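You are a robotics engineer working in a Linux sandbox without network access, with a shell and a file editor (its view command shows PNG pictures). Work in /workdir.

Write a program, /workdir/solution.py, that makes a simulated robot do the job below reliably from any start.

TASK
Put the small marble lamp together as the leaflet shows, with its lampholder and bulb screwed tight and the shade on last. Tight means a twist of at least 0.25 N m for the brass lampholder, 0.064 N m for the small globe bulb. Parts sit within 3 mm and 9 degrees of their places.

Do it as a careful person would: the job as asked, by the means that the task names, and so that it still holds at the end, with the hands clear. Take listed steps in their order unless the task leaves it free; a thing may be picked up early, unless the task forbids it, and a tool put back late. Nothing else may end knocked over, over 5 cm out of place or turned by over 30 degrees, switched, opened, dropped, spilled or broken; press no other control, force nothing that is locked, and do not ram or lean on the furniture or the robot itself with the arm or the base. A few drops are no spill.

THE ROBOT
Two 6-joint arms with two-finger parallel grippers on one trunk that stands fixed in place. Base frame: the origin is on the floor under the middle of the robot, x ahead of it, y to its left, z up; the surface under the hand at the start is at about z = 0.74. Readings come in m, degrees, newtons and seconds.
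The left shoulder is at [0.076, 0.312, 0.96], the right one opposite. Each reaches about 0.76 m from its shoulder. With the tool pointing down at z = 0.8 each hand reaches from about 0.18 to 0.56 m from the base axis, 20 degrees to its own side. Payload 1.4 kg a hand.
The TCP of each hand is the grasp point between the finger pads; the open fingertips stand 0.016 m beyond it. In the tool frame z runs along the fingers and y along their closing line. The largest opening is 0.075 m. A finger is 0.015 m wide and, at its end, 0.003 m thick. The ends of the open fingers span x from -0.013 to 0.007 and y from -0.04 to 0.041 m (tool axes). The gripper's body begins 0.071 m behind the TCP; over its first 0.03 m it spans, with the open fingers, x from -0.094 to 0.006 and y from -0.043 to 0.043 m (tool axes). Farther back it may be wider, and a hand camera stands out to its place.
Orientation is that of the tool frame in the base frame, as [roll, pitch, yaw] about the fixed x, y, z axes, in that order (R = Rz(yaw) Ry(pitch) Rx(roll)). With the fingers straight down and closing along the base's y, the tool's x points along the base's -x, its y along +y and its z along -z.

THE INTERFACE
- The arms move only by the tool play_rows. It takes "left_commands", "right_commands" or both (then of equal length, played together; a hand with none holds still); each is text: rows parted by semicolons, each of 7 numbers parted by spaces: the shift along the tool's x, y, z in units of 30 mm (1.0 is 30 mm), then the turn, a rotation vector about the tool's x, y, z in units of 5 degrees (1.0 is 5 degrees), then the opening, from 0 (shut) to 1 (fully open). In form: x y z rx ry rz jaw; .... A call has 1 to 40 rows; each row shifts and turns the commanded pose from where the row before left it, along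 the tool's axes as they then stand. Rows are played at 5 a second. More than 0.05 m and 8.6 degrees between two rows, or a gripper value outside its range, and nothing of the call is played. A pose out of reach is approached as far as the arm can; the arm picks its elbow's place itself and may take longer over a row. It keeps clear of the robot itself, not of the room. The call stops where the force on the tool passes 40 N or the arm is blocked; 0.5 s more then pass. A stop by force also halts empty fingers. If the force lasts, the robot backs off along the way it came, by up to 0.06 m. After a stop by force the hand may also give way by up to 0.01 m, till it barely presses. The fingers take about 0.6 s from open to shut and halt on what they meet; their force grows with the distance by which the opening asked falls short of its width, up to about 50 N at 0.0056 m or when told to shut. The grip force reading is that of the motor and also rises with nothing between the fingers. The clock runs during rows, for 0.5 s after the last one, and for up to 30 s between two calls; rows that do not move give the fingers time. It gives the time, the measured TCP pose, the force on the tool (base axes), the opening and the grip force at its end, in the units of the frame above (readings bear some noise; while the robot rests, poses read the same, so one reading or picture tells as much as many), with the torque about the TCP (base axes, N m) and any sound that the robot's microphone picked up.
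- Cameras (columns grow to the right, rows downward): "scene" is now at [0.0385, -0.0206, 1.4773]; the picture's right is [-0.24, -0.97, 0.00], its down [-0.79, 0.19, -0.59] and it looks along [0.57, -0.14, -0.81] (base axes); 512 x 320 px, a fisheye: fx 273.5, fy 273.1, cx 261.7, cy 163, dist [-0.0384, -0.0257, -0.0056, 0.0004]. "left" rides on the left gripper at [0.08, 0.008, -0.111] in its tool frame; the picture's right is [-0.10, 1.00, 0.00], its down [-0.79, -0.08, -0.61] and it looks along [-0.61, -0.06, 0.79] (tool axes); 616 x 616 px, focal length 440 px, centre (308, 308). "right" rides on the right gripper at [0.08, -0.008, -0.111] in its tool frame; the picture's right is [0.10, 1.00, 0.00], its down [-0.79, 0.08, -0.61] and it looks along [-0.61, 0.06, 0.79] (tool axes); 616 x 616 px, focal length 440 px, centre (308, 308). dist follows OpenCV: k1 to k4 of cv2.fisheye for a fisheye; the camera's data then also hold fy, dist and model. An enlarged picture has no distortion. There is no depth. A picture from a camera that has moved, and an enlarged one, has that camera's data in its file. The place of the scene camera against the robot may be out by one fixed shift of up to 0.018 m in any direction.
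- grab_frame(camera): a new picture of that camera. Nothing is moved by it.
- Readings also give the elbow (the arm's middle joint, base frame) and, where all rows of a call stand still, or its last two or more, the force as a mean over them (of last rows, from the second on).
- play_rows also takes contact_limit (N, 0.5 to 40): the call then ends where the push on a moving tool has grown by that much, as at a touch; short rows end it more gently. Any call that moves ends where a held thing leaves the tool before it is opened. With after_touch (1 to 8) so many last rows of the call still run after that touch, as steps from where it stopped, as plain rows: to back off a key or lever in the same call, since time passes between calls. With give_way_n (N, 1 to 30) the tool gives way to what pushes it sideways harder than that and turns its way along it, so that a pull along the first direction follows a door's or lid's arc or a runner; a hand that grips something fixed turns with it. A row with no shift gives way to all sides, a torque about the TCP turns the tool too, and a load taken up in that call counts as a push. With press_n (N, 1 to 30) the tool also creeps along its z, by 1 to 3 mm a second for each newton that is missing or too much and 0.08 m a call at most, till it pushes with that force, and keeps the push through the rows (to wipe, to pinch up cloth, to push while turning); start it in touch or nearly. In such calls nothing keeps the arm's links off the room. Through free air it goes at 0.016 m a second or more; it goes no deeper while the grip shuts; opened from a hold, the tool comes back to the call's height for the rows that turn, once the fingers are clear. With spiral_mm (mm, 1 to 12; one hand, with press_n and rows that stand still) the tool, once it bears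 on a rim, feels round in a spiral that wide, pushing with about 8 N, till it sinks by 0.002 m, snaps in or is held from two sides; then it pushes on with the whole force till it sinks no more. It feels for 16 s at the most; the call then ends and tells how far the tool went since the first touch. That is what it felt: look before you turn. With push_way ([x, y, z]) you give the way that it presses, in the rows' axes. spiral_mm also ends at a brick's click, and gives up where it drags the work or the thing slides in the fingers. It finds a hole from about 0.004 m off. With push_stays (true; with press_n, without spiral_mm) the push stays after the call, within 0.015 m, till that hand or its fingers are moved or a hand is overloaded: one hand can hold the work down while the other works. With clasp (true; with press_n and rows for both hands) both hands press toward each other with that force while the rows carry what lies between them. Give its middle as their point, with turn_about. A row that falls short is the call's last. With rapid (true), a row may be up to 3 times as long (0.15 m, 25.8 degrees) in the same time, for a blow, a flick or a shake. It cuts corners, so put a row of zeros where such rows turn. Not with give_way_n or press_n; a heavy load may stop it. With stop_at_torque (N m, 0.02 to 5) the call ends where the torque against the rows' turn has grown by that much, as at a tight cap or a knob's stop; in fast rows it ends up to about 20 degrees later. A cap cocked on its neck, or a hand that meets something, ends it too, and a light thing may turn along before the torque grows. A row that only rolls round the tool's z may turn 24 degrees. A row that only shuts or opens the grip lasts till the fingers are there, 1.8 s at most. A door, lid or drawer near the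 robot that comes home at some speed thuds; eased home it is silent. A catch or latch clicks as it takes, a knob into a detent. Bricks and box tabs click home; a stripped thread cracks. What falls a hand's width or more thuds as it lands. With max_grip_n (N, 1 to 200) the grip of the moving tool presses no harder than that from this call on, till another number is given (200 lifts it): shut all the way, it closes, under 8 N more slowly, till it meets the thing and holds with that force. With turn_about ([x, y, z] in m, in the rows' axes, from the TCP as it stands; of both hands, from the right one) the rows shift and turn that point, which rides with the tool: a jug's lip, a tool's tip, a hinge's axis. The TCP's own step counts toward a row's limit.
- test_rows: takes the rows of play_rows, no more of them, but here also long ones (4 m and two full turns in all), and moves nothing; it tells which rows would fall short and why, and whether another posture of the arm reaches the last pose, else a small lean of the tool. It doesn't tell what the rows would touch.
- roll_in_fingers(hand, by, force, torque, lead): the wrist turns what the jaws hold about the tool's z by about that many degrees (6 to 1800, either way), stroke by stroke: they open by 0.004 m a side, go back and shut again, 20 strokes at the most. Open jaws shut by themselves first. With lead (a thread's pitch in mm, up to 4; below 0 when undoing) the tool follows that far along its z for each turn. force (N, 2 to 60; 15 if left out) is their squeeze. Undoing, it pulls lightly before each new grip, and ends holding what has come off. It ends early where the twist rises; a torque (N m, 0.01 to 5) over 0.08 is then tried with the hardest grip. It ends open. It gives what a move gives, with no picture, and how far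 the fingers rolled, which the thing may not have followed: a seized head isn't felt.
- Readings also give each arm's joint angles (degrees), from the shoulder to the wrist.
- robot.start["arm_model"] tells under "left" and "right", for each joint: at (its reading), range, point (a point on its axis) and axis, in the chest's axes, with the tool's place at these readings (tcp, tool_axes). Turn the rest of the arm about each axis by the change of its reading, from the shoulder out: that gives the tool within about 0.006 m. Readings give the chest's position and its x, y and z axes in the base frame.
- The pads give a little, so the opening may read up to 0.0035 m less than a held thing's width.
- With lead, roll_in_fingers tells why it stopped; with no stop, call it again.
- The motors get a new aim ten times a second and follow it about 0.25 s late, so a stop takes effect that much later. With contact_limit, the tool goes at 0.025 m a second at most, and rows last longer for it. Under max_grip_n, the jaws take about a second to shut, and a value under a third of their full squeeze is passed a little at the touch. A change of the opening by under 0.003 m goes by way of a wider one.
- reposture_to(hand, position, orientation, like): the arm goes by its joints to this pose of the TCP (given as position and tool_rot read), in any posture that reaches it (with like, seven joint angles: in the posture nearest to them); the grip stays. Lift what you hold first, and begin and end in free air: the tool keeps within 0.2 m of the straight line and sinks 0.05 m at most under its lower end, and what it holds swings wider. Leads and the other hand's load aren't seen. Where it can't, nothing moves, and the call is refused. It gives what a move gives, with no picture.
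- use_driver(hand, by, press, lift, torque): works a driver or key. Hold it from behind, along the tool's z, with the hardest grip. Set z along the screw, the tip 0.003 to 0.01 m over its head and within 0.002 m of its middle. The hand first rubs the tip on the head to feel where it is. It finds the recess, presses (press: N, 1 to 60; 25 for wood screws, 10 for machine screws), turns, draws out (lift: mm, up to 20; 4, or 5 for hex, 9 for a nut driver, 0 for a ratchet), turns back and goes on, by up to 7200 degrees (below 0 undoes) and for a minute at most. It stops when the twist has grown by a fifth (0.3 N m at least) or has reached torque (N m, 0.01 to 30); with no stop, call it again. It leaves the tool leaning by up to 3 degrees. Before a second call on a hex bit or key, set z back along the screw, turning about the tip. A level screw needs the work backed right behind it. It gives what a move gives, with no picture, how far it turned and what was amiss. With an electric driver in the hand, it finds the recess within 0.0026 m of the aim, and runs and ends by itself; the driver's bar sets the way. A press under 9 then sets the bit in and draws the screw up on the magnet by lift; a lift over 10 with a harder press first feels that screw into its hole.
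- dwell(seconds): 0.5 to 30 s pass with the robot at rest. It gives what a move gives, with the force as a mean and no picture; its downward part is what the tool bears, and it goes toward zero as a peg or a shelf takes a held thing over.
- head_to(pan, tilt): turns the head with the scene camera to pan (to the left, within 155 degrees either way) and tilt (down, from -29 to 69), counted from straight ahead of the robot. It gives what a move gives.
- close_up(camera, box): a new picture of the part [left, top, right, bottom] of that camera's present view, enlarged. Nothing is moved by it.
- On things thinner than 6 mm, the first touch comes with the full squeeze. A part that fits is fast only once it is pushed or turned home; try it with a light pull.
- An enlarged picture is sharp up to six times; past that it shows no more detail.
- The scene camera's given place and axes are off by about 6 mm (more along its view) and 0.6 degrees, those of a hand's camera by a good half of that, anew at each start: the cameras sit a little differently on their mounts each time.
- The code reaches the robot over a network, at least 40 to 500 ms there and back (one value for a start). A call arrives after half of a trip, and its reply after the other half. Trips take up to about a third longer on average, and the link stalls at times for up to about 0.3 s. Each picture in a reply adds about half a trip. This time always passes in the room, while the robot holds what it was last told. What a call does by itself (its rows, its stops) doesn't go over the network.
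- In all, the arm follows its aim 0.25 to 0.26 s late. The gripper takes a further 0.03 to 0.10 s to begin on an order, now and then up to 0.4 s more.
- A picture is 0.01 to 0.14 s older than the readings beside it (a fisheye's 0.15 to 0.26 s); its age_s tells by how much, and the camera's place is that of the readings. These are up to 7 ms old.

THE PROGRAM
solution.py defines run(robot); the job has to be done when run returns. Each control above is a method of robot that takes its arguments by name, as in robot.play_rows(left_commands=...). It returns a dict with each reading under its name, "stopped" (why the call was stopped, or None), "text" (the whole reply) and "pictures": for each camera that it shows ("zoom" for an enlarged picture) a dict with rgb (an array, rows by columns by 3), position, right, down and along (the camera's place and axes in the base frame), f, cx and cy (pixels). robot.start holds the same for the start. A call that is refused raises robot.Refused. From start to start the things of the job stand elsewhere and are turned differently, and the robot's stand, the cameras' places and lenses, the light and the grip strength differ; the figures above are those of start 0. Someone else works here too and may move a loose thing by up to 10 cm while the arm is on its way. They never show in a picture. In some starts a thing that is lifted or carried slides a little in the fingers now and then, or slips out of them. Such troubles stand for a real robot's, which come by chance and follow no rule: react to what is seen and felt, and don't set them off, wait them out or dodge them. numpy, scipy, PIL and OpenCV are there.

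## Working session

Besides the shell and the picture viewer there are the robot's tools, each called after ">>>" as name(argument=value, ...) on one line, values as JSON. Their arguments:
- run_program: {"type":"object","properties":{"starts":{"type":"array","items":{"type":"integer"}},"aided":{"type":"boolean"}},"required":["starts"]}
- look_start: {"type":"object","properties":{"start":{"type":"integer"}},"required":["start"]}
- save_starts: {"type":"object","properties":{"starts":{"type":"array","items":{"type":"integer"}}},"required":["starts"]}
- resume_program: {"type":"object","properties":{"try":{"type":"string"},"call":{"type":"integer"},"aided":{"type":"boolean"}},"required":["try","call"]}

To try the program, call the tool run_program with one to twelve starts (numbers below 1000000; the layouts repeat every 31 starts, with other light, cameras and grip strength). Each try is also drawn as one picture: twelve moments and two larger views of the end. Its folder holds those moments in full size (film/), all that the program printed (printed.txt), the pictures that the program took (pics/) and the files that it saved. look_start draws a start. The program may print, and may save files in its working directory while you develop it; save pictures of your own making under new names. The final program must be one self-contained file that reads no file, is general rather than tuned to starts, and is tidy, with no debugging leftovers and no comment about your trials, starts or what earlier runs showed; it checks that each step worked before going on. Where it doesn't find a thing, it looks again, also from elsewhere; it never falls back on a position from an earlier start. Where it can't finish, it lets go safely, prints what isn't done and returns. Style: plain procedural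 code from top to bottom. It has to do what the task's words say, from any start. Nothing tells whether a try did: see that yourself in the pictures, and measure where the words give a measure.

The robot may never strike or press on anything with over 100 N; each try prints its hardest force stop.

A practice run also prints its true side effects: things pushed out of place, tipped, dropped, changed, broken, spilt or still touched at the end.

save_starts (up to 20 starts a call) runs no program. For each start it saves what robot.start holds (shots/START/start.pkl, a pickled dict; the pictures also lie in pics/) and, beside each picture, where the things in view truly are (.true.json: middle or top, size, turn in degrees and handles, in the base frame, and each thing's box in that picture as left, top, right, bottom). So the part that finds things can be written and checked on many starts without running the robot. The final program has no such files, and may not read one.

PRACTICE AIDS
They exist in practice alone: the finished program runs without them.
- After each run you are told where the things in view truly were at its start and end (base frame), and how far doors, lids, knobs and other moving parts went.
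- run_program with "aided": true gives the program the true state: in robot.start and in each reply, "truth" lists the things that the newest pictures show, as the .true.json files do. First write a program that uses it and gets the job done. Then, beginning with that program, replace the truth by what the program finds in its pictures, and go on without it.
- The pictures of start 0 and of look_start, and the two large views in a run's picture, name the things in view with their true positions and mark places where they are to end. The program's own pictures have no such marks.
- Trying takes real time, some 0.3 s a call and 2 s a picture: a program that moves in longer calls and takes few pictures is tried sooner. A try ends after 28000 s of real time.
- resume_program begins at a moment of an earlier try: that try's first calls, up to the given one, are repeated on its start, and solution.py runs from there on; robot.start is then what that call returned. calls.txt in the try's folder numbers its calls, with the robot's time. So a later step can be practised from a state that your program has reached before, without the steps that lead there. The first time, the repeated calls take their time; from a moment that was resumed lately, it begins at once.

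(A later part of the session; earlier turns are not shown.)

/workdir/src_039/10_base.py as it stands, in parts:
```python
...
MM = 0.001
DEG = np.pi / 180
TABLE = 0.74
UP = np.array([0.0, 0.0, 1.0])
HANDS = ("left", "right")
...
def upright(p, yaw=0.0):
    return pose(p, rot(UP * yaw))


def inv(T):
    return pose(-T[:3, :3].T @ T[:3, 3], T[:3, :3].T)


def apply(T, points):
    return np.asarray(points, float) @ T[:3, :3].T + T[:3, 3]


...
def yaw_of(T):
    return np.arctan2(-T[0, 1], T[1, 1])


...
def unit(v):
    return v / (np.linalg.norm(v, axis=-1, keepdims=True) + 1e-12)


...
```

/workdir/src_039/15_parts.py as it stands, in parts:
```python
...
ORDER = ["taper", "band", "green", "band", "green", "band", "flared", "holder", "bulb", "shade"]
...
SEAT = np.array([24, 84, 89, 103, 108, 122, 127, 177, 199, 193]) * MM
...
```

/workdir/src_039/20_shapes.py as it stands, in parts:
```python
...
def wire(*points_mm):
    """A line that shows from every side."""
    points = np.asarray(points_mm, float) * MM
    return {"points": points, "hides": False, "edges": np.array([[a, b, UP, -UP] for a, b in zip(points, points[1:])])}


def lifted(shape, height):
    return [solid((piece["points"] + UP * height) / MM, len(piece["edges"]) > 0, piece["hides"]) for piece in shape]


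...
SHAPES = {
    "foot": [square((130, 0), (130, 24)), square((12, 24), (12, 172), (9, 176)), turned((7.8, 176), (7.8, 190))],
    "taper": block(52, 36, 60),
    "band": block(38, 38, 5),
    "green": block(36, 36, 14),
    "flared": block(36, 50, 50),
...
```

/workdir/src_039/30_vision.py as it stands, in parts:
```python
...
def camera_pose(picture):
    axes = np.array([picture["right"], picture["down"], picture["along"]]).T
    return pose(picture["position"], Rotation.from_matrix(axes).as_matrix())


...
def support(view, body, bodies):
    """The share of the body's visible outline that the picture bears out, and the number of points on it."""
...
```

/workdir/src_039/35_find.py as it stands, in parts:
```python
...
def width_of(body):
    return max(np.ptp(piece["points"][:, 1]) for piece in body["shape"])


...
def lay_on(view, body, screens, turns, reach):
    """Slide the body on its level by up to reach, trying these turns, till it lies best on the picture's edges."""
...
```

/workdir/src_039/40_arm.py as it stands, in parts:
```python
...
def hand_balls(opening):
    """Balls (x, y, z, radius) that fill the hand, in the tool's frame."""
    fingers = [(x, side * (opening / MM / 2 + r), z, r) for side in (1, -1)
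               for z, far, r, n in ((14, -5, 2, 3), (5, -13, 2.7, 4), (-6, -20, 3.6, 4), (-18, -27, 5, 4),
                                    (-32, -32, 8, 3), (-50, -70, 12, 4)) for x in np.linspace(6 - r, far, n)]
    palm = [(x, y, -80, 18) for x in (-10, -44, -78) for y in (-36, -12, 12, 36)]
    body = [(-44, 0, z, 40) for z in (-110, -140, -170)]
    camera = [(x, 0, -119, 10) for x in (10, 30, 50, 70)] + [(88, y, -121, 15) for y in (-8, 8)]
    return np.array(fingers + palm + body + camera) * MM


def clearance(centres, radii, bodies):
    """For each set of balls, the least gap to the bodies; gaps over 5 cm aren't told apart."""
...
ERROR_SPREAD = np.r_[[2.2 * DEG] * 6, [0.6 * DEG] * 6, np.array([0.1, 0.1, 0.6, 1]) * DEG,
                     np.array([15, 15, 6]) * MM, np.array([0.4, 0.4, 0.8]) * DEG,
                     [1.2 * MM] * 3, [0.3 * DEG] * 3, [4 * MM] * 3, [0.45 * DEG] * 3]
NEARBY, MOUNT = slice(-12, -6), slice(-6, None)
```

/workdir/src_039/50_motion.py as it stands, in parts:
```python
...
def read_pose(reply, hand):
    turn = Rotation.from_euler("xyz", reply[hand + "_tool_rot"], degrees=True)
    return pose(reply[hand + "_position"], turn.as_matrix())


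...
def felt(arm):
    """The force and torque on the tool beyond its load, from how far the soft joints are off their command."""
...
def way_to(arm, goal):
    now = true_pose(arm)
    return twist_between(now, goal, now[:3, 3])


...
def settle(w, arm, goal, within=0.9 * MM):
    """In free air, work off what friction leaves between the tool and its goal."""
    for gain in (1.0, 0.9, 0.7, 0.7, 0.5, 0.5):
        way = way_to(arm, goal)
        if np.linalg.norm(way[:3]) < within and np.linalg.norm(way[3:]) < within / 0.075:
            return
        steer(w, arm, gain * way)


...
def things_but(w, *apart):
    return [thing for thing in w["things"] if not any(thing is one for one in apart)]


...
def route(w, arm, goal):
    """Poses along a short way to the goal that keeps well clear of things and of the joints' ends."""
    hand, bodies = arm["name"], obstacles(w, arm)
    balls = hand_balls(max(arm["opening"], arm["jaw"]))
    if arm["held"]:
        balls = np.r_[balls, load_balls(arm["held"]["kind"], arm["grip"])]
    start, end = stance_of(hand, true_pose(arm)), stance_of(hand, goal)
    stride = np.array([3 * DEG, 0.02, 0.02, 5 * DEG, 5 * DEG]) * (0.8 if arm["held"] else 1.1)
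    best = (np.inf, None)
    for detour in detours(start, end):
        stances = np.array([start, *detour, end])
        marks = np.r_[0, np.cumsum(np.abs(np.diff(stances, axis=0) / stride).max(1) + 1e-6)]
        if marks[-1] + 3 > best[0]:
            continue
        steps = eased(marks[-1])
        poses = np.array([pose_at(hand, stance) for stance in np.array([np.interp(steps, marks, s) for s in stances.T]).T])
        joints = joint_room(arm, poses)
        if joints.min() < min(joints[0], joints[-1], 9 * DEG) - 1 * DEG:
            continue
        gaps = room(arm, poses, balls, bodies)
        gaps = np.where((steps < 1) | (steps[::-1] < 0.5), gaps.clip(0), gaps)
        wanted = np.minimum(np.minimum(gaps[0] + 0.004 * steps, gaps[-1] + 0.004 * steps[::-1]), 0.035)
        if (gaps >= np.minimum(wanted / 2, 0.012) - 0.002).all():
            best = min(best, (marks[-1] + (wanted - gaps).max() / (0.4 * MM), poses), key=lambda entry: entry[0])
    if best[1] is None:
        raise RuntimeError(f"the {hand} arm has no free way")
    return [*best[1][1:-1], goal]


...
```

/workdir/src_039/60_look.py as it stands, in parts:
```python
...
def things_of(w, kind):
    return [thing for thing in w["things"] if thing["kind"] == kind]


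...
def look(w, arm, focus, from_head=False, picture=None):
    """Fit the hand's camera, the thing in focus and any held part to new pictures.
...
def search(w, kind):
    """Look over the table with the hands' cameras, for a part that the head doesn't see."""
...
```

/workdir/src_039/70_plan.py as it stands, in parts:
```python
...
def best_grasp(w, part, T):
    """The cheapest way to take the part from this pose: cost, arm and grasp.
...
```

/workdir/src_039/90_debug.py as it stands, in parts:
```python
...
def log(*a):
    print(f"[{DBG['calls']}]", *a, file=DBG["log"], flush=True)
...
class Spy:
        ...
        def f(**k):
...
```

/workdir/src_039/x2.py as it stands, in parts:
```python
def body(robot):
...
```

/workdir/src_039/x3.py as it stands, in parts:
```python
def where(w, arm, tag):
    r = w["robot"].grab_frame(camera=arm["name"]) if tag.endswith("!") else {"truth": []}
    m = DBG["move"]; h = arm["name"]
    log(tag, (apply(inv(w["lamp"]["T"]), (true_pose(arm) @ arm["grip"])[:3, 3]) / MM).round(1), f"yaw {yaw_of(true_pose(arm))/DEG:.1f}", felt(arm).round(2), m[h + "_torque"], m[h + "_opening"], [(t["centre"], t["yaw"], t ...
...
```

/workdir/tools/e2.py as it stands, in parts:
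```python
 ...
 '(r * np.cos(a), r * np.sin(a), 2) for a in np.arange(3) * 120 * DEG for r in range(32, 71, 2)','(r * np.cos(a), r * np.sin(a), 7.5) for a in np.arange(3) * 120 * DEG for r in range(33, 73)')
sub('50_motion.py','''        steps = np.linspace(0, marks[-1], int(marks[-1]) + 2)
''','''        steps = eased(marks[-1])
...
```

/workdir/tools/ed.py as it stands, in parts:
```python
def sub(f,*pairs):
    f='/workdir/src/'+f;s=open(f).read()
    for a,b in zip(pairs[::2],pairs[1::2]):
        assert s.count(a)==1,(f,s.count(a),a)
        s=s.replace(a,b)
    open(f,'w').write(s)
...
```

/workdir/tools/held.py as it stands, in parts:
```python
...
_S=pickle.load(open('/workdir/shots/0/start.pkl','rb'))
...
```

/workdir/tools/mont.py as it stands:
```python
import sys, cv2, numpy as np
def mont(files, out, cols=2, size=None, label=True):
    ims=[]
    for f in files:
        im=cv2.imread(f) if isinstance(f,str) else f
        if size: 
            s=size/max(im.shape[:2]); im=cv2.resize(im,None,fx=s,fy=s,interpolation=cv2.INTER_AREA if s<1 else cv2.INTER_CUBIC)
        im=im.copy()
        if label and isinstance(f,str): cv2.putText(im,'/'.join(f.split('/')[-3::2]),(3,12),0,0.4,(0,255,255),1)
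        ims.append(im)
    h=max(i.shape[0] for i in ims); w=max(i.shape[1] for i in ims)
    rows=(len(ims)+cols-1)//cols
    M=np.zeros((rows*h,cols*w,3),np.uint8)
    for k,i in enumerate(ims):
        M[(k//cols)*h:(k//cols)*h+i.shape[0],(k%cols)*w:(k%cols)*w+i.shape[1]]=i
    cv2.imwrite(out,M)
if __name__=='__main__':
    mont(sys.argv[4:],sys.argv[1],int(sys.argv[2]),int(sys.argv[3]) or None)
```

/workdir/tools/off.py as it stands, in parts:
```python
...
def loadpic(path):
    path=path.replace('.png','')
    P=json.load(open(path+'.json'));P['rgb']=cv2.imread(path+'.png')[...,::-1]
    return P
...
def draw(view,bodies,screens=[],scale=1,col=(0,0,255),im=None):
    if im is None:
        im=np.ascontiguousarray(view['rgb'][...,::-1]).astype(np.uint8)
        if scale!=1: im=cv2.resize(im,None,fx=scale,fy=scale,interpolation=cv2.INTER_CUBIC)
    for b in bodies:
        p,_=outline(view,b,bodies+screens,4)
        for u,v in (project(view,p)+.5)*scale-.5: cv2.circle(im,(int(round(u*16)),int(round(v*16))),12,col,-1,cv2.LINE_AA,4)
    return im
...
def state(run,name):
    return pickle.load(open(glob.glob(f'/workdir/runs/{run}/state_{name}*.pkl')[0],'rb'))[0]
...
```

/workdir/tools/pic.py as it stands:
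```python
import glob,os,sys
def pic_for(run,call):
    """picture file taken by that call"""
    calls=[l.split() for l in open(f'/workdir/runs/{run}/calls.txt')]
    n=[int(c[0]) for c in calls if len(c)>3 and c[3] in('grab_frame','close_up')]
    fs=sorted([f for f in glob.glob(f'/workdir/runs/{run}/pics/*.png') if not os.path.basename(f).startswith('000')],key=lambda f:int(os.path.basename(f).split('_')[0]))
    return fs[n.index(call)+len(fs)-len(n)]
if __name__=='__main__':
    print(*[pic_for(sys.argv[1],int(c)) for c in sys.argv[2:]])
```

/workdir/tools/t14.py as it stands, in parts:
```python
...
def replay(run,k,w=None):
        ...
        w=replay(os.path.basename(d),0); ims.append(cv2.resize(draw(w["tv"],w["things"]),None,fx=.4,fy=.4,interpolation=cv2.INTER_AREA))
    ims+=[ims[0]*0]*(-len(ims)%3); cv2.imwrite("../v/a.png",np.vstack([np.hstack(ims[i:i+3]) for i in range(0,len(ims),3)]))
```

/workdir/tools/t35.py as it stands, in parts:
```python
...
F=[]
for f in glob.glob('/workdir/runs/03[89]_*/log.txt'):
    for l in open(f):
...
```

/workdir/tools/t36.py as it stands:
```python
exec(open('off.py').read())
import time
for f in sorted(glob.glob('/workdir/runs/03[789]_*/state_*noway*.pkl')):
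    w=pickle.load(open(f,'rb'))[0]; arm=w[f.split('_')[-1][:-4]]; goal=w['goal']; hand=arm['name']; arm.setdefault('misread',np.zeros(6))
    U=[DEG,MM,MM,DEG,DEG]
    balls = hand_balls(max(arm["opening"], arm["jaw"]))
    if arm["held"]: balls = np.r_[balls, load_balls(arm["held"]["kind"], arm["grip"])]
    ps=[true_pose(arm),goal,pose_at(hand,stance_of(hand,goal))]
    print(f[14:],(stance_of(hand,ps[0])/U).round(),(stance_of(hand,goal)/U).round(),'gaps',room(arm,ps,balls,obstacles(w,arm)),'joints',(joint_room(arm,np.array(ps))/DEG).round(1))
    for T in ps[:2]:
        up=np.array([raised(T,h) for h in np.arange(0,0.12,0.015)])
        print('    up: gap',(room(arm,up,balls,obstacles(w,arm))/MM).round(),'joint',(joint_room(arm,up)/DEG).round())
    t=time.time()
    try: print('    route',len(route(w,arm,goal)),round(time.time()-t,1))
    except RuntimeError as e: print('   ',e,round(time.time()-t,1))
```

```bash
cd /workdir/tools; python3 - <<'EOF'
from ed import *
sub('50_motion.py','''        gaps = np.where((steps < 1) | (steps[::-1] < 0.5), gaps.clip(0), gaps)
        wanted = np.minimum(np.minimum(gaps[0] + 0.004 * steps, gaps[-1] + 0.004 * steps[::-1]), 0.035)
        if (gaps >= np.minimum(wanted / 2, 0.012) - 0.002).all():
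            best = min(best, (marks[-1] + (wanted - gaps).max() / (0.4 * MM), poses), key=lambda entry: entry[0])
''','''        ends, away = gaps[[0, -1], None].clip(-0.008), np.array([steps, steps[::-1]])
        needed = np.where(away < 7, ends, 1).min(0).clip(None, 0.013) - 0.004
        wanted = (ends + 0.004 * away).min(0).clip(None, 0.035)
        if (gaps > needed)[away.min(0) > 1].all():
            best = min(best, (marks[-1] + (wanted - gaps.clip(-0.008)).clip(0).sum() / MM, poses), key=lambda entry: entry[0])
''','''        way = way_to(arm, goal)
        if np.linalg.norm(way[:3]) < within and''','''        way = way_to(arm, goal)
        if np.linalg.norm(felt(arm)[:3]) > 7:
            raise RuntimeError(f"the {arm['name']} hand touches something")
        if np.linalg.norm(way[:3]) < within and''')
sub('40_arm.py','''(-32, -32, 8, 3), (-50, -70, 12, 4))''','''(-32, -32, 8, 3), (-48, -58, 11, 3), (-64, -84, 12, 5))''')
EOF
python3 t36.py | grep -v up:; cat > t37.py <<'EOF'
exec(open('off.py').read())
rng=np.random.default_rng(0); n=0; bad=[]
U=[DEG,MM,MM,DEG,DEG]
for d in sorted(glob.glob('../runs/031_start*')+glob.glob('../runs/037_start*')+glob.glob('../runs/039_start4[56]')):
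    w=state(os.path.basename(d),'*_0'); w['tried']=[]; w['troubles']=[]; out=[]
    for h in HANDS: w[h].setdefault('misread',np.zeros(6))
    for step,kind in enumerate(ORDER):
        w['done']=step
        if not things_of(w,kind): continue
        c,p=min(((best_grasp(w,p,p['T'])[0],p) for p in things_of(w,kind)),key=lambda e:e[0]); out.append(f'{c:.1f}')
        for k in range(int(sys.argv[1])*(kind!='band')):
            T=upright(p['T'][:3,3]+np.r_[rng.uniform(.04,.1)*unit(rng.normal(size=2)),0],rng.uniform(0,6))
            if T[0,3]<0.17+width_of(p)/2 or clearance(T[None,None,:3,3]+UP*.004,np.array([width_of(p)*.6]),things_but(w,p))[0]<0.01: continue
            c=best_grasp(w,p,T)[0]; n+=1
            if c>22: bad.append((d[-2:],kind,T[:2,3].round(2),round(yaw_of(T)/DEG)%90,round(float(c),0)))
        w['things']=things_but(w,p); w['lamp']['shape']=w['lamp']['shape']+lifted(p['shape'],SEAT[step])
    print(d[8:],*out)
print(n,*bad,sep='\n')
EOF
time python3 t37.py 6
```

```text
038_start45/state_334_noway_right.pkl [ 41. 189. 822. -57. -35.] [ 60. 434. 813. -91. -35.] gaps [-0.0031  0.0413  0.0413] joints [31.3 23.7 23.8]
    the right arm has no free way 1.3
039_start45/state_352_noway_right.pkl [ 32. 329. 961.  58.  40.] [ 40. 189. 825. -55. -35.] gaps [ 0.0282 -0.0027 -0.0027] joints [36.1 30.1 30.1]
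    route 29 0.6
039_start45/state_362_noway_right.pkl [-67. 281. 980.  18.  21.] [ 40. 189. 825. -55. -35.] gaps [0.05   0.0004 0.0004] joints [32.4 30.1 30.1]
    route 42 0.5
039_start45/state_371_noway_right.pkl [-67. 281. 980.  18.  21.] [ 40. 189. 825. -55. -35.] gaps [0.05   0.0004 0.0004] joints [32.4 30.1 30.1]
    route 42 0.5
039_start45/state_469_noway_right.pkl [ 41. 186. 823. -71. -16.] [ 61. 434. 813. -91. -15.] gaps [-0.0024  0.05    0.05  ] joints [37.9 27.1 27.3]
    route 38 1.6
039_start46/state_403_noway_right.pkl [ 41. 185. 823. -72. -36.] [  67.  540.  812. -112.  -35.] gaps [-0.006   0.0481  0.0481] joints [31.9 13.4 13.6]
    the right arm has no free way 0.8
031_start0 0.2 0.1 0.0 0.0 0.9 0.0 0.0 0.2 0.0 0.1
031_start1 0.2 0.1 0.0 0.0 0.0 0.0 0.3 0.0 0.0
031_start10 12.0 0.1 0.0 0.0 0.0 0.0 0.1 0.0 0.0 0.0
031_start11 1.9 0.1 0.0 0.0 0.0 0.7 0.0 0.0 0.0 0.1
031_start12 0.2 0.1 0.0 0.0 0.0 0.0 1.8 0.0 0.0 0.1
031_start14 0.2 0.1 0.0 0.0 0.0 0.0 0.0 18.7 0.0 0.2
031_start2 0.2 0.1 0.0 0.0 0.0 0.0 0.0 0.0 0.6 0.0
031_start3 0.2 0.1 0.0 0.0 0.0 0.0 0.6 0.0 0.1 0.1
031_start5 0.5 0.9 0.0 0.0 0.6 0.1 0.0 0.0 1.7 0.1
031_start6 0.2 0.1 0.8 0.0 0.8 0.0 0.1 0.0 0.0 0.1
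031_start7 3.0 0.1 0.0 0.0 0.4 0.0 0.0 0.0 0.1 0.1
031_start8 0.2 0.1 0.0 0.0 0.0 0.0 0.0 0.0 0.0 0.1
037_start13 0.2 0.1 0.0 0.0 2.9 0.0 0.0 0.0 0.1
037_start15 0.2 0.1 inf 0.0 inf 0.0 1.0 0.0 0.0
037_start4 0.2 0.9 0.0 0.0 0.0 0.0 0.0 0.0 0.0 0.1
037_start9 13.7 0.1 0.0 0.0 0.0 0.0 0.0 0.0 0.1
039_start45 0.2 0.1 0.0 0.0 0.0 0.0 0.0 32.4 0.0 0.2
039_start46 0.2 0.1 0.0 0.0 0.0 0.0 33.9 12.0 0.0 0.0
495
('t0', 'green', array([0.74, 0.25]), 82, inf)
('t0', 'green', array([0.74, 0.15]), 52, inf)
('t0', 'green', array([0.73, 0.18]), 18, inf)
('11', 'green', array([0.21, 0.1 ]), 86, 34.0)
('t6', 'green', array([ 0.22, -0.19]), 85, inf)
('t6', 'green', array([ 0.2 , -0.12]), 88, inf)
real	1m37.220s
user	1m49.518s
sys	0m0.546s
```

```bash
cd /workdir/tools; cat > t38.py <<'EOF'
exec(open('off.py').read())
R={}
for d in sorted(glob.glob('../runs/031_start*')+glob.glob('../runs/038_start3[5]')+glob.glob('../runs/038_start4*')):
    w=state(os.path.basename(d),'*_0'); f=w['lamp']['T'][:2,3]
    print(d[-2:],f.round(2),' '.join(f"{t['kind'][:2]}({(t['T'][0,3]-f[0])*100:.0f},{(t['T'][1,3]-f[1])*100:.0f})" for t in w['things'] if t['kind'] not in('foot','band','ring')))
EOF
python3 t38.py
```

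```text
t0 [ 0.46 -0.02] le(32,-14) sh(7,-28) tr(9,28) ho(10,-13) ta(16,17) fl(-15,-11) bu(-11,-46) gr(23,26) gr(-12,35)
t1 [0.4  0.03] le(36,6) sh(21,-27) tr(9,28) ho(-16,-26) ta(2,45) bu(-9,-11) gr(20,26) gr(-15,7)
10 [ 0.42 -0.03] le(33,1) sh(16,-35) tr(9,28) ho(-8,-16) bu(-14,-7) ta(-14,35) fl(-13,5) gr(-2,25) gr(-12,26)
11 [ 0.4  -0.09] le(36,-9) sh(13,-41) tr(9,28) ho(-15,-14) fl(-4,14) ta(-13,7) bu(9,-13) gr(-16,22) gr(11,9)
12 [ 0.41 -0.07] le(36,-10) sh(10,-34) tr(8,28) ho(15,-7) ta(-15,16) fl(19,3) bu(-5,-26) gr(-13,6) gr(-6,43)
14 [ 0.36 -0.12] le(29,14) sh(-6,-21) tr(9,28) ho(-14,-5) ta(0,14) fl(12,5) bu(12,-34) gr(3,45) gr(-8,25)
t2 [0.35 0.07] le(32,-2) sh(14,-39) tr(9,28) ho(5,-17) ta(13,7) bu(-13,-29) fl(-8,-18) gr(23,36) gr(-1,21)
t3 [ 0.4  -0.08] le(29,-7) sh(6,-26) tr(9,28) ho(-14,-29) ta(7,46) fl(-13,-3) bu(-15,-37) gr(13,8) gr(-8,36)
t5 [ 0.39 -0.08] le(30,-11) sh(6,-18) tr(9,28) ho(-15,3) ta(-6,45) fl(-7,18) bu(-17,-34) gr(-9,32) gr(-2,29)
t6 [ 0.4  -0.14] le(30,4) sh(13,-30) tr(8,28) ho(7,-12) ta(-9,21) bu(-5,-25) fl(-12,-17) gr(-16,-0) gr(-6,43)
t7 [0.45 0.04] le(37,6) sh(2,-24) tr(9,28) ho(-12,-7) ta(-11,35) bu(-14,-19) fl(-13,15) gr(-1,33) gr(-6,19)
t8 [ 0.45 -0.02] le(32,6) sh(2,-29) tr(9,28) ho(-14,-17) ta(-12,8) bu(-17,-38) fl(3,-13) gr(-14,19) gr(-0,15)
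35 [ 0.35 -0.09] le(32,10) sh(8,-20) tr(9,28) ho(-9,-14) ta(-1,14) fl(-8,-23) bu(17,-38) gr(-2,33) gr(-5,25)
40 [ 0.45 -0.04] le(31,6) sh(13,-32) tr(9,28) ho(-14,-4) ta(-11,16) fl(-11,6) bu(-11,-26) gr(-6,43) gr(0,30)
44 [ 0.47 -0.02] le(34,-10) sh(10,-27) tr(8,28) ho(-14,8) ta(15,3) bu(10,-14) fl(-4,-24) gr(-17,19) gr(-10,38)
45 [ 0.34 -0.12] le(30,14) sh(-6,-21) tr(9,28) ho(-14,-5) ta(0,14) fl(12,5) bu(12,-34) gr(3,45) gr(-8,25)
46 [ 0.35 -0.03] le(33,-5) sh(11,-40) tr(9,28) ho(-14,-19) bu(3,-13) ta(3,49) fl(-13,0) gr(16,9) gr(-5,26)
```

```bash
cd /workdir/tools; cat > t39.py <<'EOF'
exec(open('off.py').read())
w=state('039_start46','*_0'); w['tried']=[]; w['troubles']=[]
for h in HANDS: w[h]['misread']=np.zeros(6)
leaf=things_of(w,'leaflet')
def world(step,fx,fy):
    lamp={'kind':'foot','T':upright([fx,fy,TABLE]),'shape':SHAPES['foot']+[p for k in range(step) for p in lifted(SHAPES[ORDER[k]],SEAT[k])]}
    w.update(lamp=lamp,done=step,things=[lamp]+leaf)
if __name__=='__main__' and len(sys.argv)>1:
  fx=float(sys.argv[1])
  for step in (0,4,6,7,8):
    kind=ORDER[step]; print(kind)
    for dx in (-0.115,-0.135,-0.155):
        row=[]
        for fy in (-0.13,-0.03):
            world(step,fx,fy)
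            for dy in (0.18,0.12,0.06,0,-0.06,-0.12,-0.18):
                cs=[]
                for yaw in (range(0,90,15) if step<7 else [0]):
                    p={'kind':kind,'shape':SHAPES[kind],'T':upright([fx+dx,fy+dy,TABLE],yaw*DEG)}
                    cs.append(best_grasp(w,p,p['T'])[0])
                row.append(''.join('.' if c<11 else 'r' if c<17 else 'c' if c<40 else 'X' for c in cs))
            row.append('|')
        print(f'{fx+dx:.3f}',*row)
EOF
(python3 t39.py 0.355 > ../v/m1.txt & python3 t39.py 0.405 > ../v/m2.txt; wait); cat ../v/m1.txt ../v/m2.txt
```

```text
taper
0.240 ...... ...... ...... ...... ..rrr. .rrr.. .rrr.. | ...... ...r.. ..r... ...... ...rr. ...r.. .rr... |
0.220 r..... r..... r..... r..... crrr.. rrrr.. rrrr.. | r..... r..... r.r... r..... r..... r..r.. rr.... |
0.200 rrr..r rr...r rr..rr rrr.rr crrrrr rrr.rr rrrrrr | rrr..r rrr..r rrr.rr rrr.rr rrrrrr rr..rr rr..rr |
green
0.240 ...... ...... ...... ...... ...... ...... ...... | ...... ...... ...... ...X.. ...... ...... ...... |
0.220 rr.... cr.... Xr.... X..r.. X.rrr. c.rrr. r.rrr. | rrrr.. crr... Xr...r Xr.rrr Xr..rr c..rrr rr.rrr |
0.200 rrrrrr crrrrX cXcrrX XXcccX XXrrcX cXrrrr rrrrrr | rrrrr. crrrrc cXcrrX XXcccX cXrrcX crrrrr rrrrrr |
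flared
0.240 ...... ...... ...... ...X.. ...... ...... ...... | ...... ..r... ...... ...X.. ...... ....r. ..r... |
0.220 ...... ...... ...... rr...r Xr.... ...... ...... | rr.... rr.... rr...r cc...c rr..rr r.rr.r rr...r |
0.200 ...X.. ...X.. ...X.. r..Xcr crrX.. .rrX.. rr.Xrr | rrrX.r rrrXrr rrrXrr rrrXrr rrrXrr rrrXrr rr.Xrr |
holder
0.240 . . . . . . . | . . . . . . . |
0.220 . . . . . . . | . . . . . . . |
0.200 . . . r r r r | . r . r r . . |
bulb
0.240 . . . . . . . | . . . . . . . |
0.220 . . . . . . . | . . . . . . . |
0.200 . . . r r r r | . r r r r r . |
taper
0.290 ...... ...... ...... ...... ...r.. ...r.. ...r.. | ...... ...r.. ...... ...... ...r.. ...r.. ...... |
0.270 ...... ...... ...... ...... ..rr.. ..rr.. ..rr.. | ...... ...r.. ..r... ...... ...rr. ...r.. ..r... |
0.250 ...... ...... ...... ...... ..r... ..r... ..rr.. | ...... ...... ...... ...... ...r.. ...... ..r... |
green
0.290 ...... ...... ...... ...... ...... ...... ...... | ...... ...... ...... ...... ...... ...... ...... |
0.270 ...... ...... ...... ...... ...... ...... ...... | ...... ...... ...... ...... ...... ...... ...... |
0.250 ...... ...... ...... ...... ...... ...... ...... | ...... ...... ...... ...... ...... ...... ...... |
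flared
0.290 ...... ...... ...... ...... ...... ...... ...... | ...... ...... ...... ...... ...... ...... ...... |
0.270 ...... ...... ...... ...... ...... ...... ...... | ...... ...... ...... ...... ...... ...... ...... |
0.250 ...... ...... ...... ...... ...... ...... ...... | ...... ...... ...... ...... ...... ...... ...... |
holder
0.290 . . . . . . . | . . . . . . . |
0.270 . . . . . . . | . . . . . . . |
0.250 . . . . . . . | . . . . . . . |
bulb
0.290 . . . . . . . | . . . . . . . |
0.270 . . . . . . . | . . . . . . . |
0.250 . . . . . . . | . . . . . . . |
```

```bash
cd /workdir/tools; cat > t40.py <<'EOF'
exec(open('t14.py').read().split("if __name__")[0])
import re
for d in sorted(glob.glob('../runs/03[189]_start*'))[::2]:
    run=os.path.basename(d)
    try: w=state(run,'*_4')
    except Exception: continue
    m=re.search(r'\] +foot \[.*diff \[(.*?)\]',open(d+'/log.txt').read())
    import io,contextlib
    with contextlib.redirect_stdout(io.StringIO()): w0=replay(run,0)
    v=w0['tv']; tr={'shape':[wire((150,-200,890),(150,200,890))],'T':np.eye(4)}
    lay_on(v,tr,[],[0],0.025)
    print(run,m[1],[(w[h]['errors'][16:18]/MM).round() for h in HANDS],(tr['T'][:3,3]/MM).round(1),support(v,tr,[]))
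cv2.imwrite('../v/a.png',draw(v,[tr]))
EOF
python3 t40.py
```

```text
Traceback (most recent call last):
  File "/workdir/tools/t40.py", line 12, in <module>
    print(run,m[1],[(w[h]['errors'][16:18]/MM).round() for h in HANDS],(tr['T'][:3,3]/MM).round(1),support(v,tr,[]))
              ~^^^
TypeError: 'NoneType' object is not subscriptable
```

View /workdir/v/a.png

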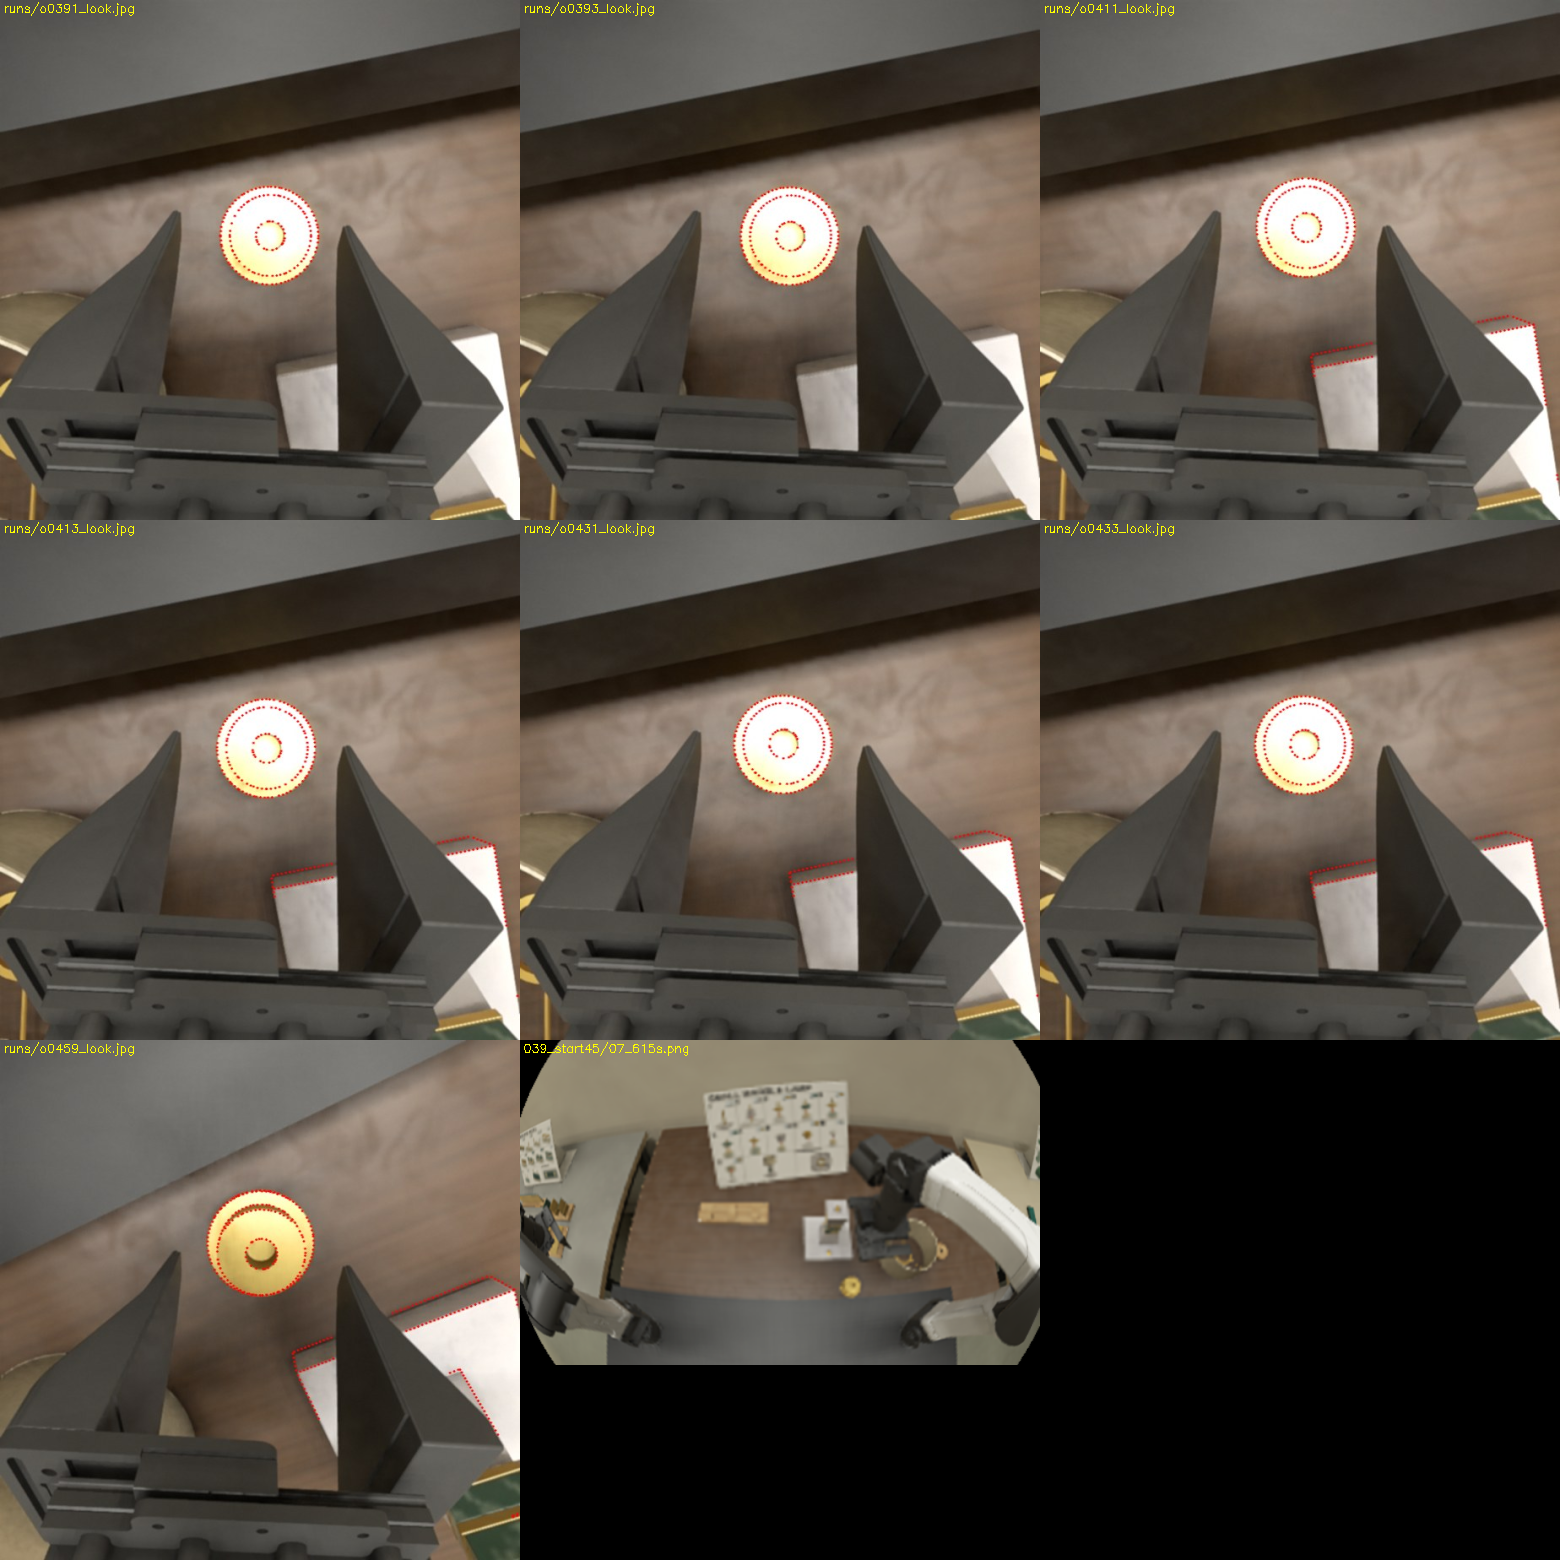

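```bash
cd /workdir/tools; sed -i "s/r'\\\\] +foot \\\\\[.\*diff/r'look \\\\w+ foot True.*diff/" t40.py; grep -n "re.search" t40.py; python3 t40.py
```

```text
7:    m=re.search(r'look \w+ foot True.*diff \[(.*?)\]',open(d+'/log.txt').read())
031_start10 11.2  3.5 -0.  [array([12.,  7.]), array([17.,  7.])] [17.7 -1.3  0. ] (1.0, 126)
031_start12  4.7 14.7 -0.  [array([-5., 12.]), array([ 8., 14.])] [11.  -1.3  0. ] (0.7751938104629517, 129)
031_start2 -6.2  2.2 -0.  [array([5., 3.]), array([-6.,  6.])] [ 0.9 -3.7  0. ] (0.5076923370361328, 130)
031_start5 -11.1   4.6  -0.  [array([-9.,  4.]), array([-0.,  7.])] [-5.2  2.5 -0. ] (0.7461538314819336, 130)
031_start7 -4.8 18.5 -0.  [array([-11.,  15.]), array([-6., 17.])] [1.  1.2 0. ] (0.9153845906257629, 130)
038_start31  9.6  7.3 -0.  [array([3., 6.]), array([5., 6.])] [15.3 -1.3  0. ] (1.0, 128)
038_start40 -4.9 -9.4 -0.  [array([-19., -10.]), array([-6., -8.])] [ 2.7 -0.   0. ] (0.7557252049446106, 131)
038_start45 -11.5   7.1   0.  [array([-10.,   5.]), array([-9.,  5.])] [-5.3  2.4 -0. ] (0.9614522457122803, 131)
039_start33 -11.7   2.1  -0.  [array([-2.,  4.]), array([-11.,   9.])] [-6.1 -0.  -0. ] (0.4580152630805969, 131)
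039_start38 15.  15.2 -0.  [array([12., 16.]), array([ 8., 17.])] [21.1 -1.2  0. ] (1.0, 127)
039_start45 -11.5   7.1   0.  [array([-9.,  6.]), array([-8.,  4.])] [-5.4  1.2  0. ] (0.9540659785270691, 131)
```

```bash
cd /workdir/tools; cat > t41.py <<'EOF'
exec(open('held.py').read())
ims=[]
for run,st,calls,off in (('039_start45','469_trouble',(391,457,459,465),-11.3),):
  w=state(run,st); arm=w['right']; arm['held']=None; arm['load']=0;arm['opening']=.064
  w['things']=state(run,'457_7')['things']; w['lamp']=things_of(w,'foot')[0]
  mount=inv(read_pose(_S,'right'))@camera_pose(_S['pictures']['right'])
  for c in calls:
    P=loadpic(pic_for(run,c)); arm['read']=camera_pose(P)@inv(mount); arm['doubt'][NEARBY,NEARBY]+=np.diag(ERROR_SPREAD[NEARBY]**2)
    print(look(w,arm,things_of(w,'holder')[0],picture=P)); v=VIEWS[0]
    im=None
    for z,col in((890,(0,0,255)),(860,(0,255,0))):
        tr={'shape':[wire((150+off,-400,z),(150+off,0,z))],'T':np.eye(4)}
        im=draw(v,[tr],col=col,im=im)
    tr={'shape':[wire(*[(150+off,y,890) for y in range(-400,1,20)])],'T':np.eye(4)}
    lay_on(v,tr,[],[0],0.02); print(c,'eye',v['T'][:3,3]/MM-[off,0,0],'edge x at 890',150+tr['T'][0,3]/MM,support(v,tr,[]))
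    ims.append(draw(v,[tr],col=(255,0,0),im=im))
mont(ims,'../v/a.png',4,400)
EOF
python3 t41.py
```

```text
True
391 eye [ 208.6745 -183.6753  974.7023] edge x at 890 150.0 (0.0, 0)
True
457 eye [ 275.1069 -301.5081 1079.4241] edge x at 890 177.58359601610204 (0.9866666793823242, 75)
True
459 eye [ 163.3917 -160.9873  953.6941] edge x at 890 163.16372658017542 (1.0, 121)
True
465 eye [ 164.9819 -160.6756  913.6638] edge x at 890 150.0 (0.0, 0)
```

View /workdir/v/a.png

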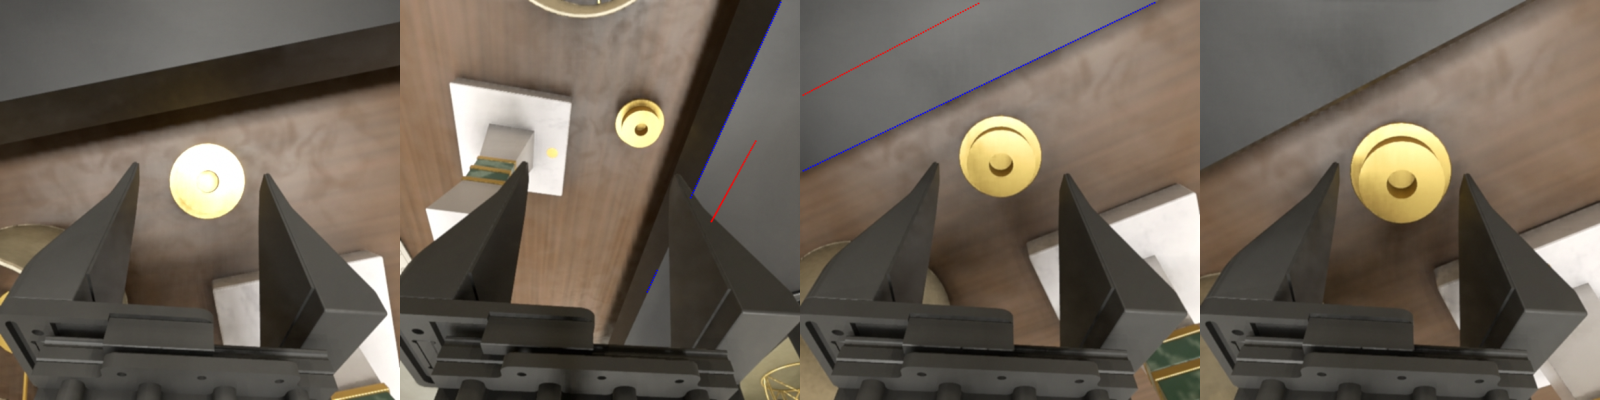

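```bash
cd /workdir; grep -l test_rows src/x*.py; cat src/x7.py src/x8.py; grep -h "robot itself\|own body\|itself" runs/*/printed.txt runs/*/log.txt | cut -c1-260 | sort | uniq -c | sort -rn | head; grep -n "TRUNK" src_031/*.py | head -5
```

```text
src/x0.py
src/x1.py
src/x8.py

def fit_part(w):
    arm = w["left"]; park(w, w["right"]); out = []
    for p, yaw, sl in (((0.36, 0.12, 0.86), -30, 10), ((0.36, 0.05, 0.86), -110, 50), ((0.30, 0.14, 0.88), 30, 40)):
        travel(w, arm, pose(p, tool_axes(yaw * DEG, sl * DEG)))
        out.append((scene_close_up(w, joints_for("left", true_pose(arm))[1][4], 0.2), true_pose(arm), arm["opening"]))
    for p, yaw, sl in (((0.40, 0.27, 0.88), 0, 10), ((0.40, 0.2, 0.88), -90, 45)):
        travel(w, arm, pose(p, tool_axes(yaw * DEG, sl * DEG)))
        travel(w, w["right"], pose((0.42, -0.03, 1.02), tool_axes(90 * DEG, 62 * DEG)))
        out.append((hand_view(w["right"], hand_picture(w, w["right"])), true_pose(arm), arm["opening"]))
    pickle.dump(out, open("arm.pkl", "wb")); w["done"] = 10

def run(robot):
    w = new_world(Spy(robot)); park(w, w["right"]); arm = w["left"]; rng = np.random.default_rng(1); out = []
    def row(A, B):
        way = inv(A) @ B
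        return " ".join(f"{n:.5f}" for n in (*(way[:3, 3] / 0.03), *(rotvec(way[:3, :3]) / DEG / 5), 0.85))
    while len(out) < 250:
        R = tool_axes(rng.uniform(-180, 60) * DEG, rng.uniform(0, 55) * DEG); y, z = rng.uniform(-0.2, 0.1), rng.uniform(0.76, 0.88)
        Ts = [pose([x, y, z], R) for x in np.arange(0.30, 0.125, -0.005)]
        if joint_room("left", np.array(Ts)).min() < 3 * DEG: continue
        S = [arm["read"], pose([0.35, 0.2, 0.96], tool_axes(-30 * DEG, 0)), pose([0.36, y, 0.95], R), pose([0.36, y, z], R)] + Ts
        r = robot.test_rows(left_commands=";".join(row(a, b) for a, b in zip(S, S[1:])))
        out.append((S[1:], r["text"]))
    pickle.dump(out, open("body.pkl", "wb")); print(out[0][1][:500])
```

```bash
cd /workdir/tools; ls ../runs/*/body.pkl; grep -l body.pkl *.py; cat > t42.py <<'EOF'
exec(open('off.py').read())
import re,collections
out=pickle.load(open(sorted(glob.glob('../runs/*/body.pkl'))[-1],'rb'))
print(collections.Counter(re.sub(r'[\d.]+','N',t)[:200] for S,t in out).most_common(6))
B=hand_balls(0.064); res=[]
for S,t in out:
    m=re.search(r'rows? (\d+)',t)
    T=S[int(m[1])-1] if m else S[-1]
    c=apply(T,B[:,:3]); d=(c-[0.162,0,0.86]); g=(np.where((d[:,0]<0)&(d[:,2]<0),np.maximum(d[:,0],d[:,2]),np.hypot(d[:,0].clip(0),d[:,2].clip(0)))-B[:,3]).min()
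    res.append((bool(m),round(g/MM)))
print(sorted(g for m,g in res if m)); print(sorted(g for m,g in res if not m))
EOF
python3 t42.py
```

```text
../runs/034_start14/body.pkl
../runs/035_start14/body.pkl
t16.py
[("left hand would fall short: row N, N, N, N, N, N, N, N, N, N, N, N, N, N, N, N, N, N, N (row N: the arm would meet the robot's body; short by N m and N degrees; no clear posture reaches the last pose ", 17), ("left hand would fall short: row N, N, N, N, N, N, N, N, N, N, N, N, N, N, N (row N: the arm would meet the robot's body; short by N m and N degrees; no clear posture reaches the last pose from here)", 15), ("left hand would fall short: row N, N, N, N, N, N, N, N, N, N, N, N, N, N, N, N, N, N, N, N, N, N, N, N, N, N, N, N, N, N, N, N, N, N, N (row N: the arm would meet the robot's body; short by N m and N ", 14), ("left hand would fall short: row N, N, N, N, N, N, N, N, N, N, N, N, N, N, N, N (row N: the arm would meet the robot's body; short by N m and N degrees; no clear posture reaches the last pose from here", 12), ('left hand would fall short: row N, N, N, N, N, N, N, N, N, N, N, N, N, N, N, N, N, N, N, N (row N: joint N at its end (N is at the shoulder); short by N m and N degrees; no clear posture reaches the l', 12), ("left hand would fall short: row N, N, N, N, N, N, N, N, N, N, N, N, N, N, N, N, N (row N: the arm would meet the robot's body; short by N m and N degrees; no clear posture reaches the last pose from h", 11)]
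[-27, -27, -26, -23, -22, -21, -20, -19, -19, -19, -16, -16, -16, -16, -15, -15, -15, -15, -14, -14, -13, -13, -12, -12, -12, -12, -12, -12, -11, -11, -11, -10, -8, -8, -7, -6, -5, -5, -3, -3, -3, -3, -3, -3, -3, -3, -3, -2, -2, -2, -2, -2, -2, -2, -1, -1, -1, -1, -1, -1, -1, -1, -1, -1, -1, 0, 0, 0, 0, 0, 0, 0, 0, 0, 0, 0, 0, 0, 0, 0, 0, 0, 1, 1, 1, 1, 1, 1, 1, 1, 1, 1, 1, 1, 1, 1, 1, 1, 1, 1, 2, 2, 2, 2, 2, 2, 2, 2, 2, 2, 2, 2, 2, 2, 3, 3, 3, 3, 3, 3, 3, 3, 3, 3, 3, 3, 3, 3, 3, 4, 4, 4, 4, 4, 4, 4, 4, 4, 4, 4, 4, 4, 4, 4, 4, 4, 4, 4, 4, 5, 5, 5, 5, 5, 5, 5, 5, 5, 5, 5, 6, 6, 6, 6, 6, 6, 6, 6, 6, 7, 8, 146, 160, 160, 161, 162, 177, 178, 179, 179, 179, 179, 179, 179, 179, 179, 179, 179, 179, 179, 179, 180, 180, 180, 180, 180, 181, 181, 182, 182, 182, 182, 182, 182, 183, 183, 183, 183, 184, 184, 184, 184, 184, 185, 185, 185, 185, 185, 185, 185, 186, 186, 186, 186, 186, 187, 187, 187, 188, 188, 189, 189, 191, 192, 192, 192, 193, 194, 195, 195, 196, 196, 202, 202, 205]
[-1, 3, 3, 4, 4]
```

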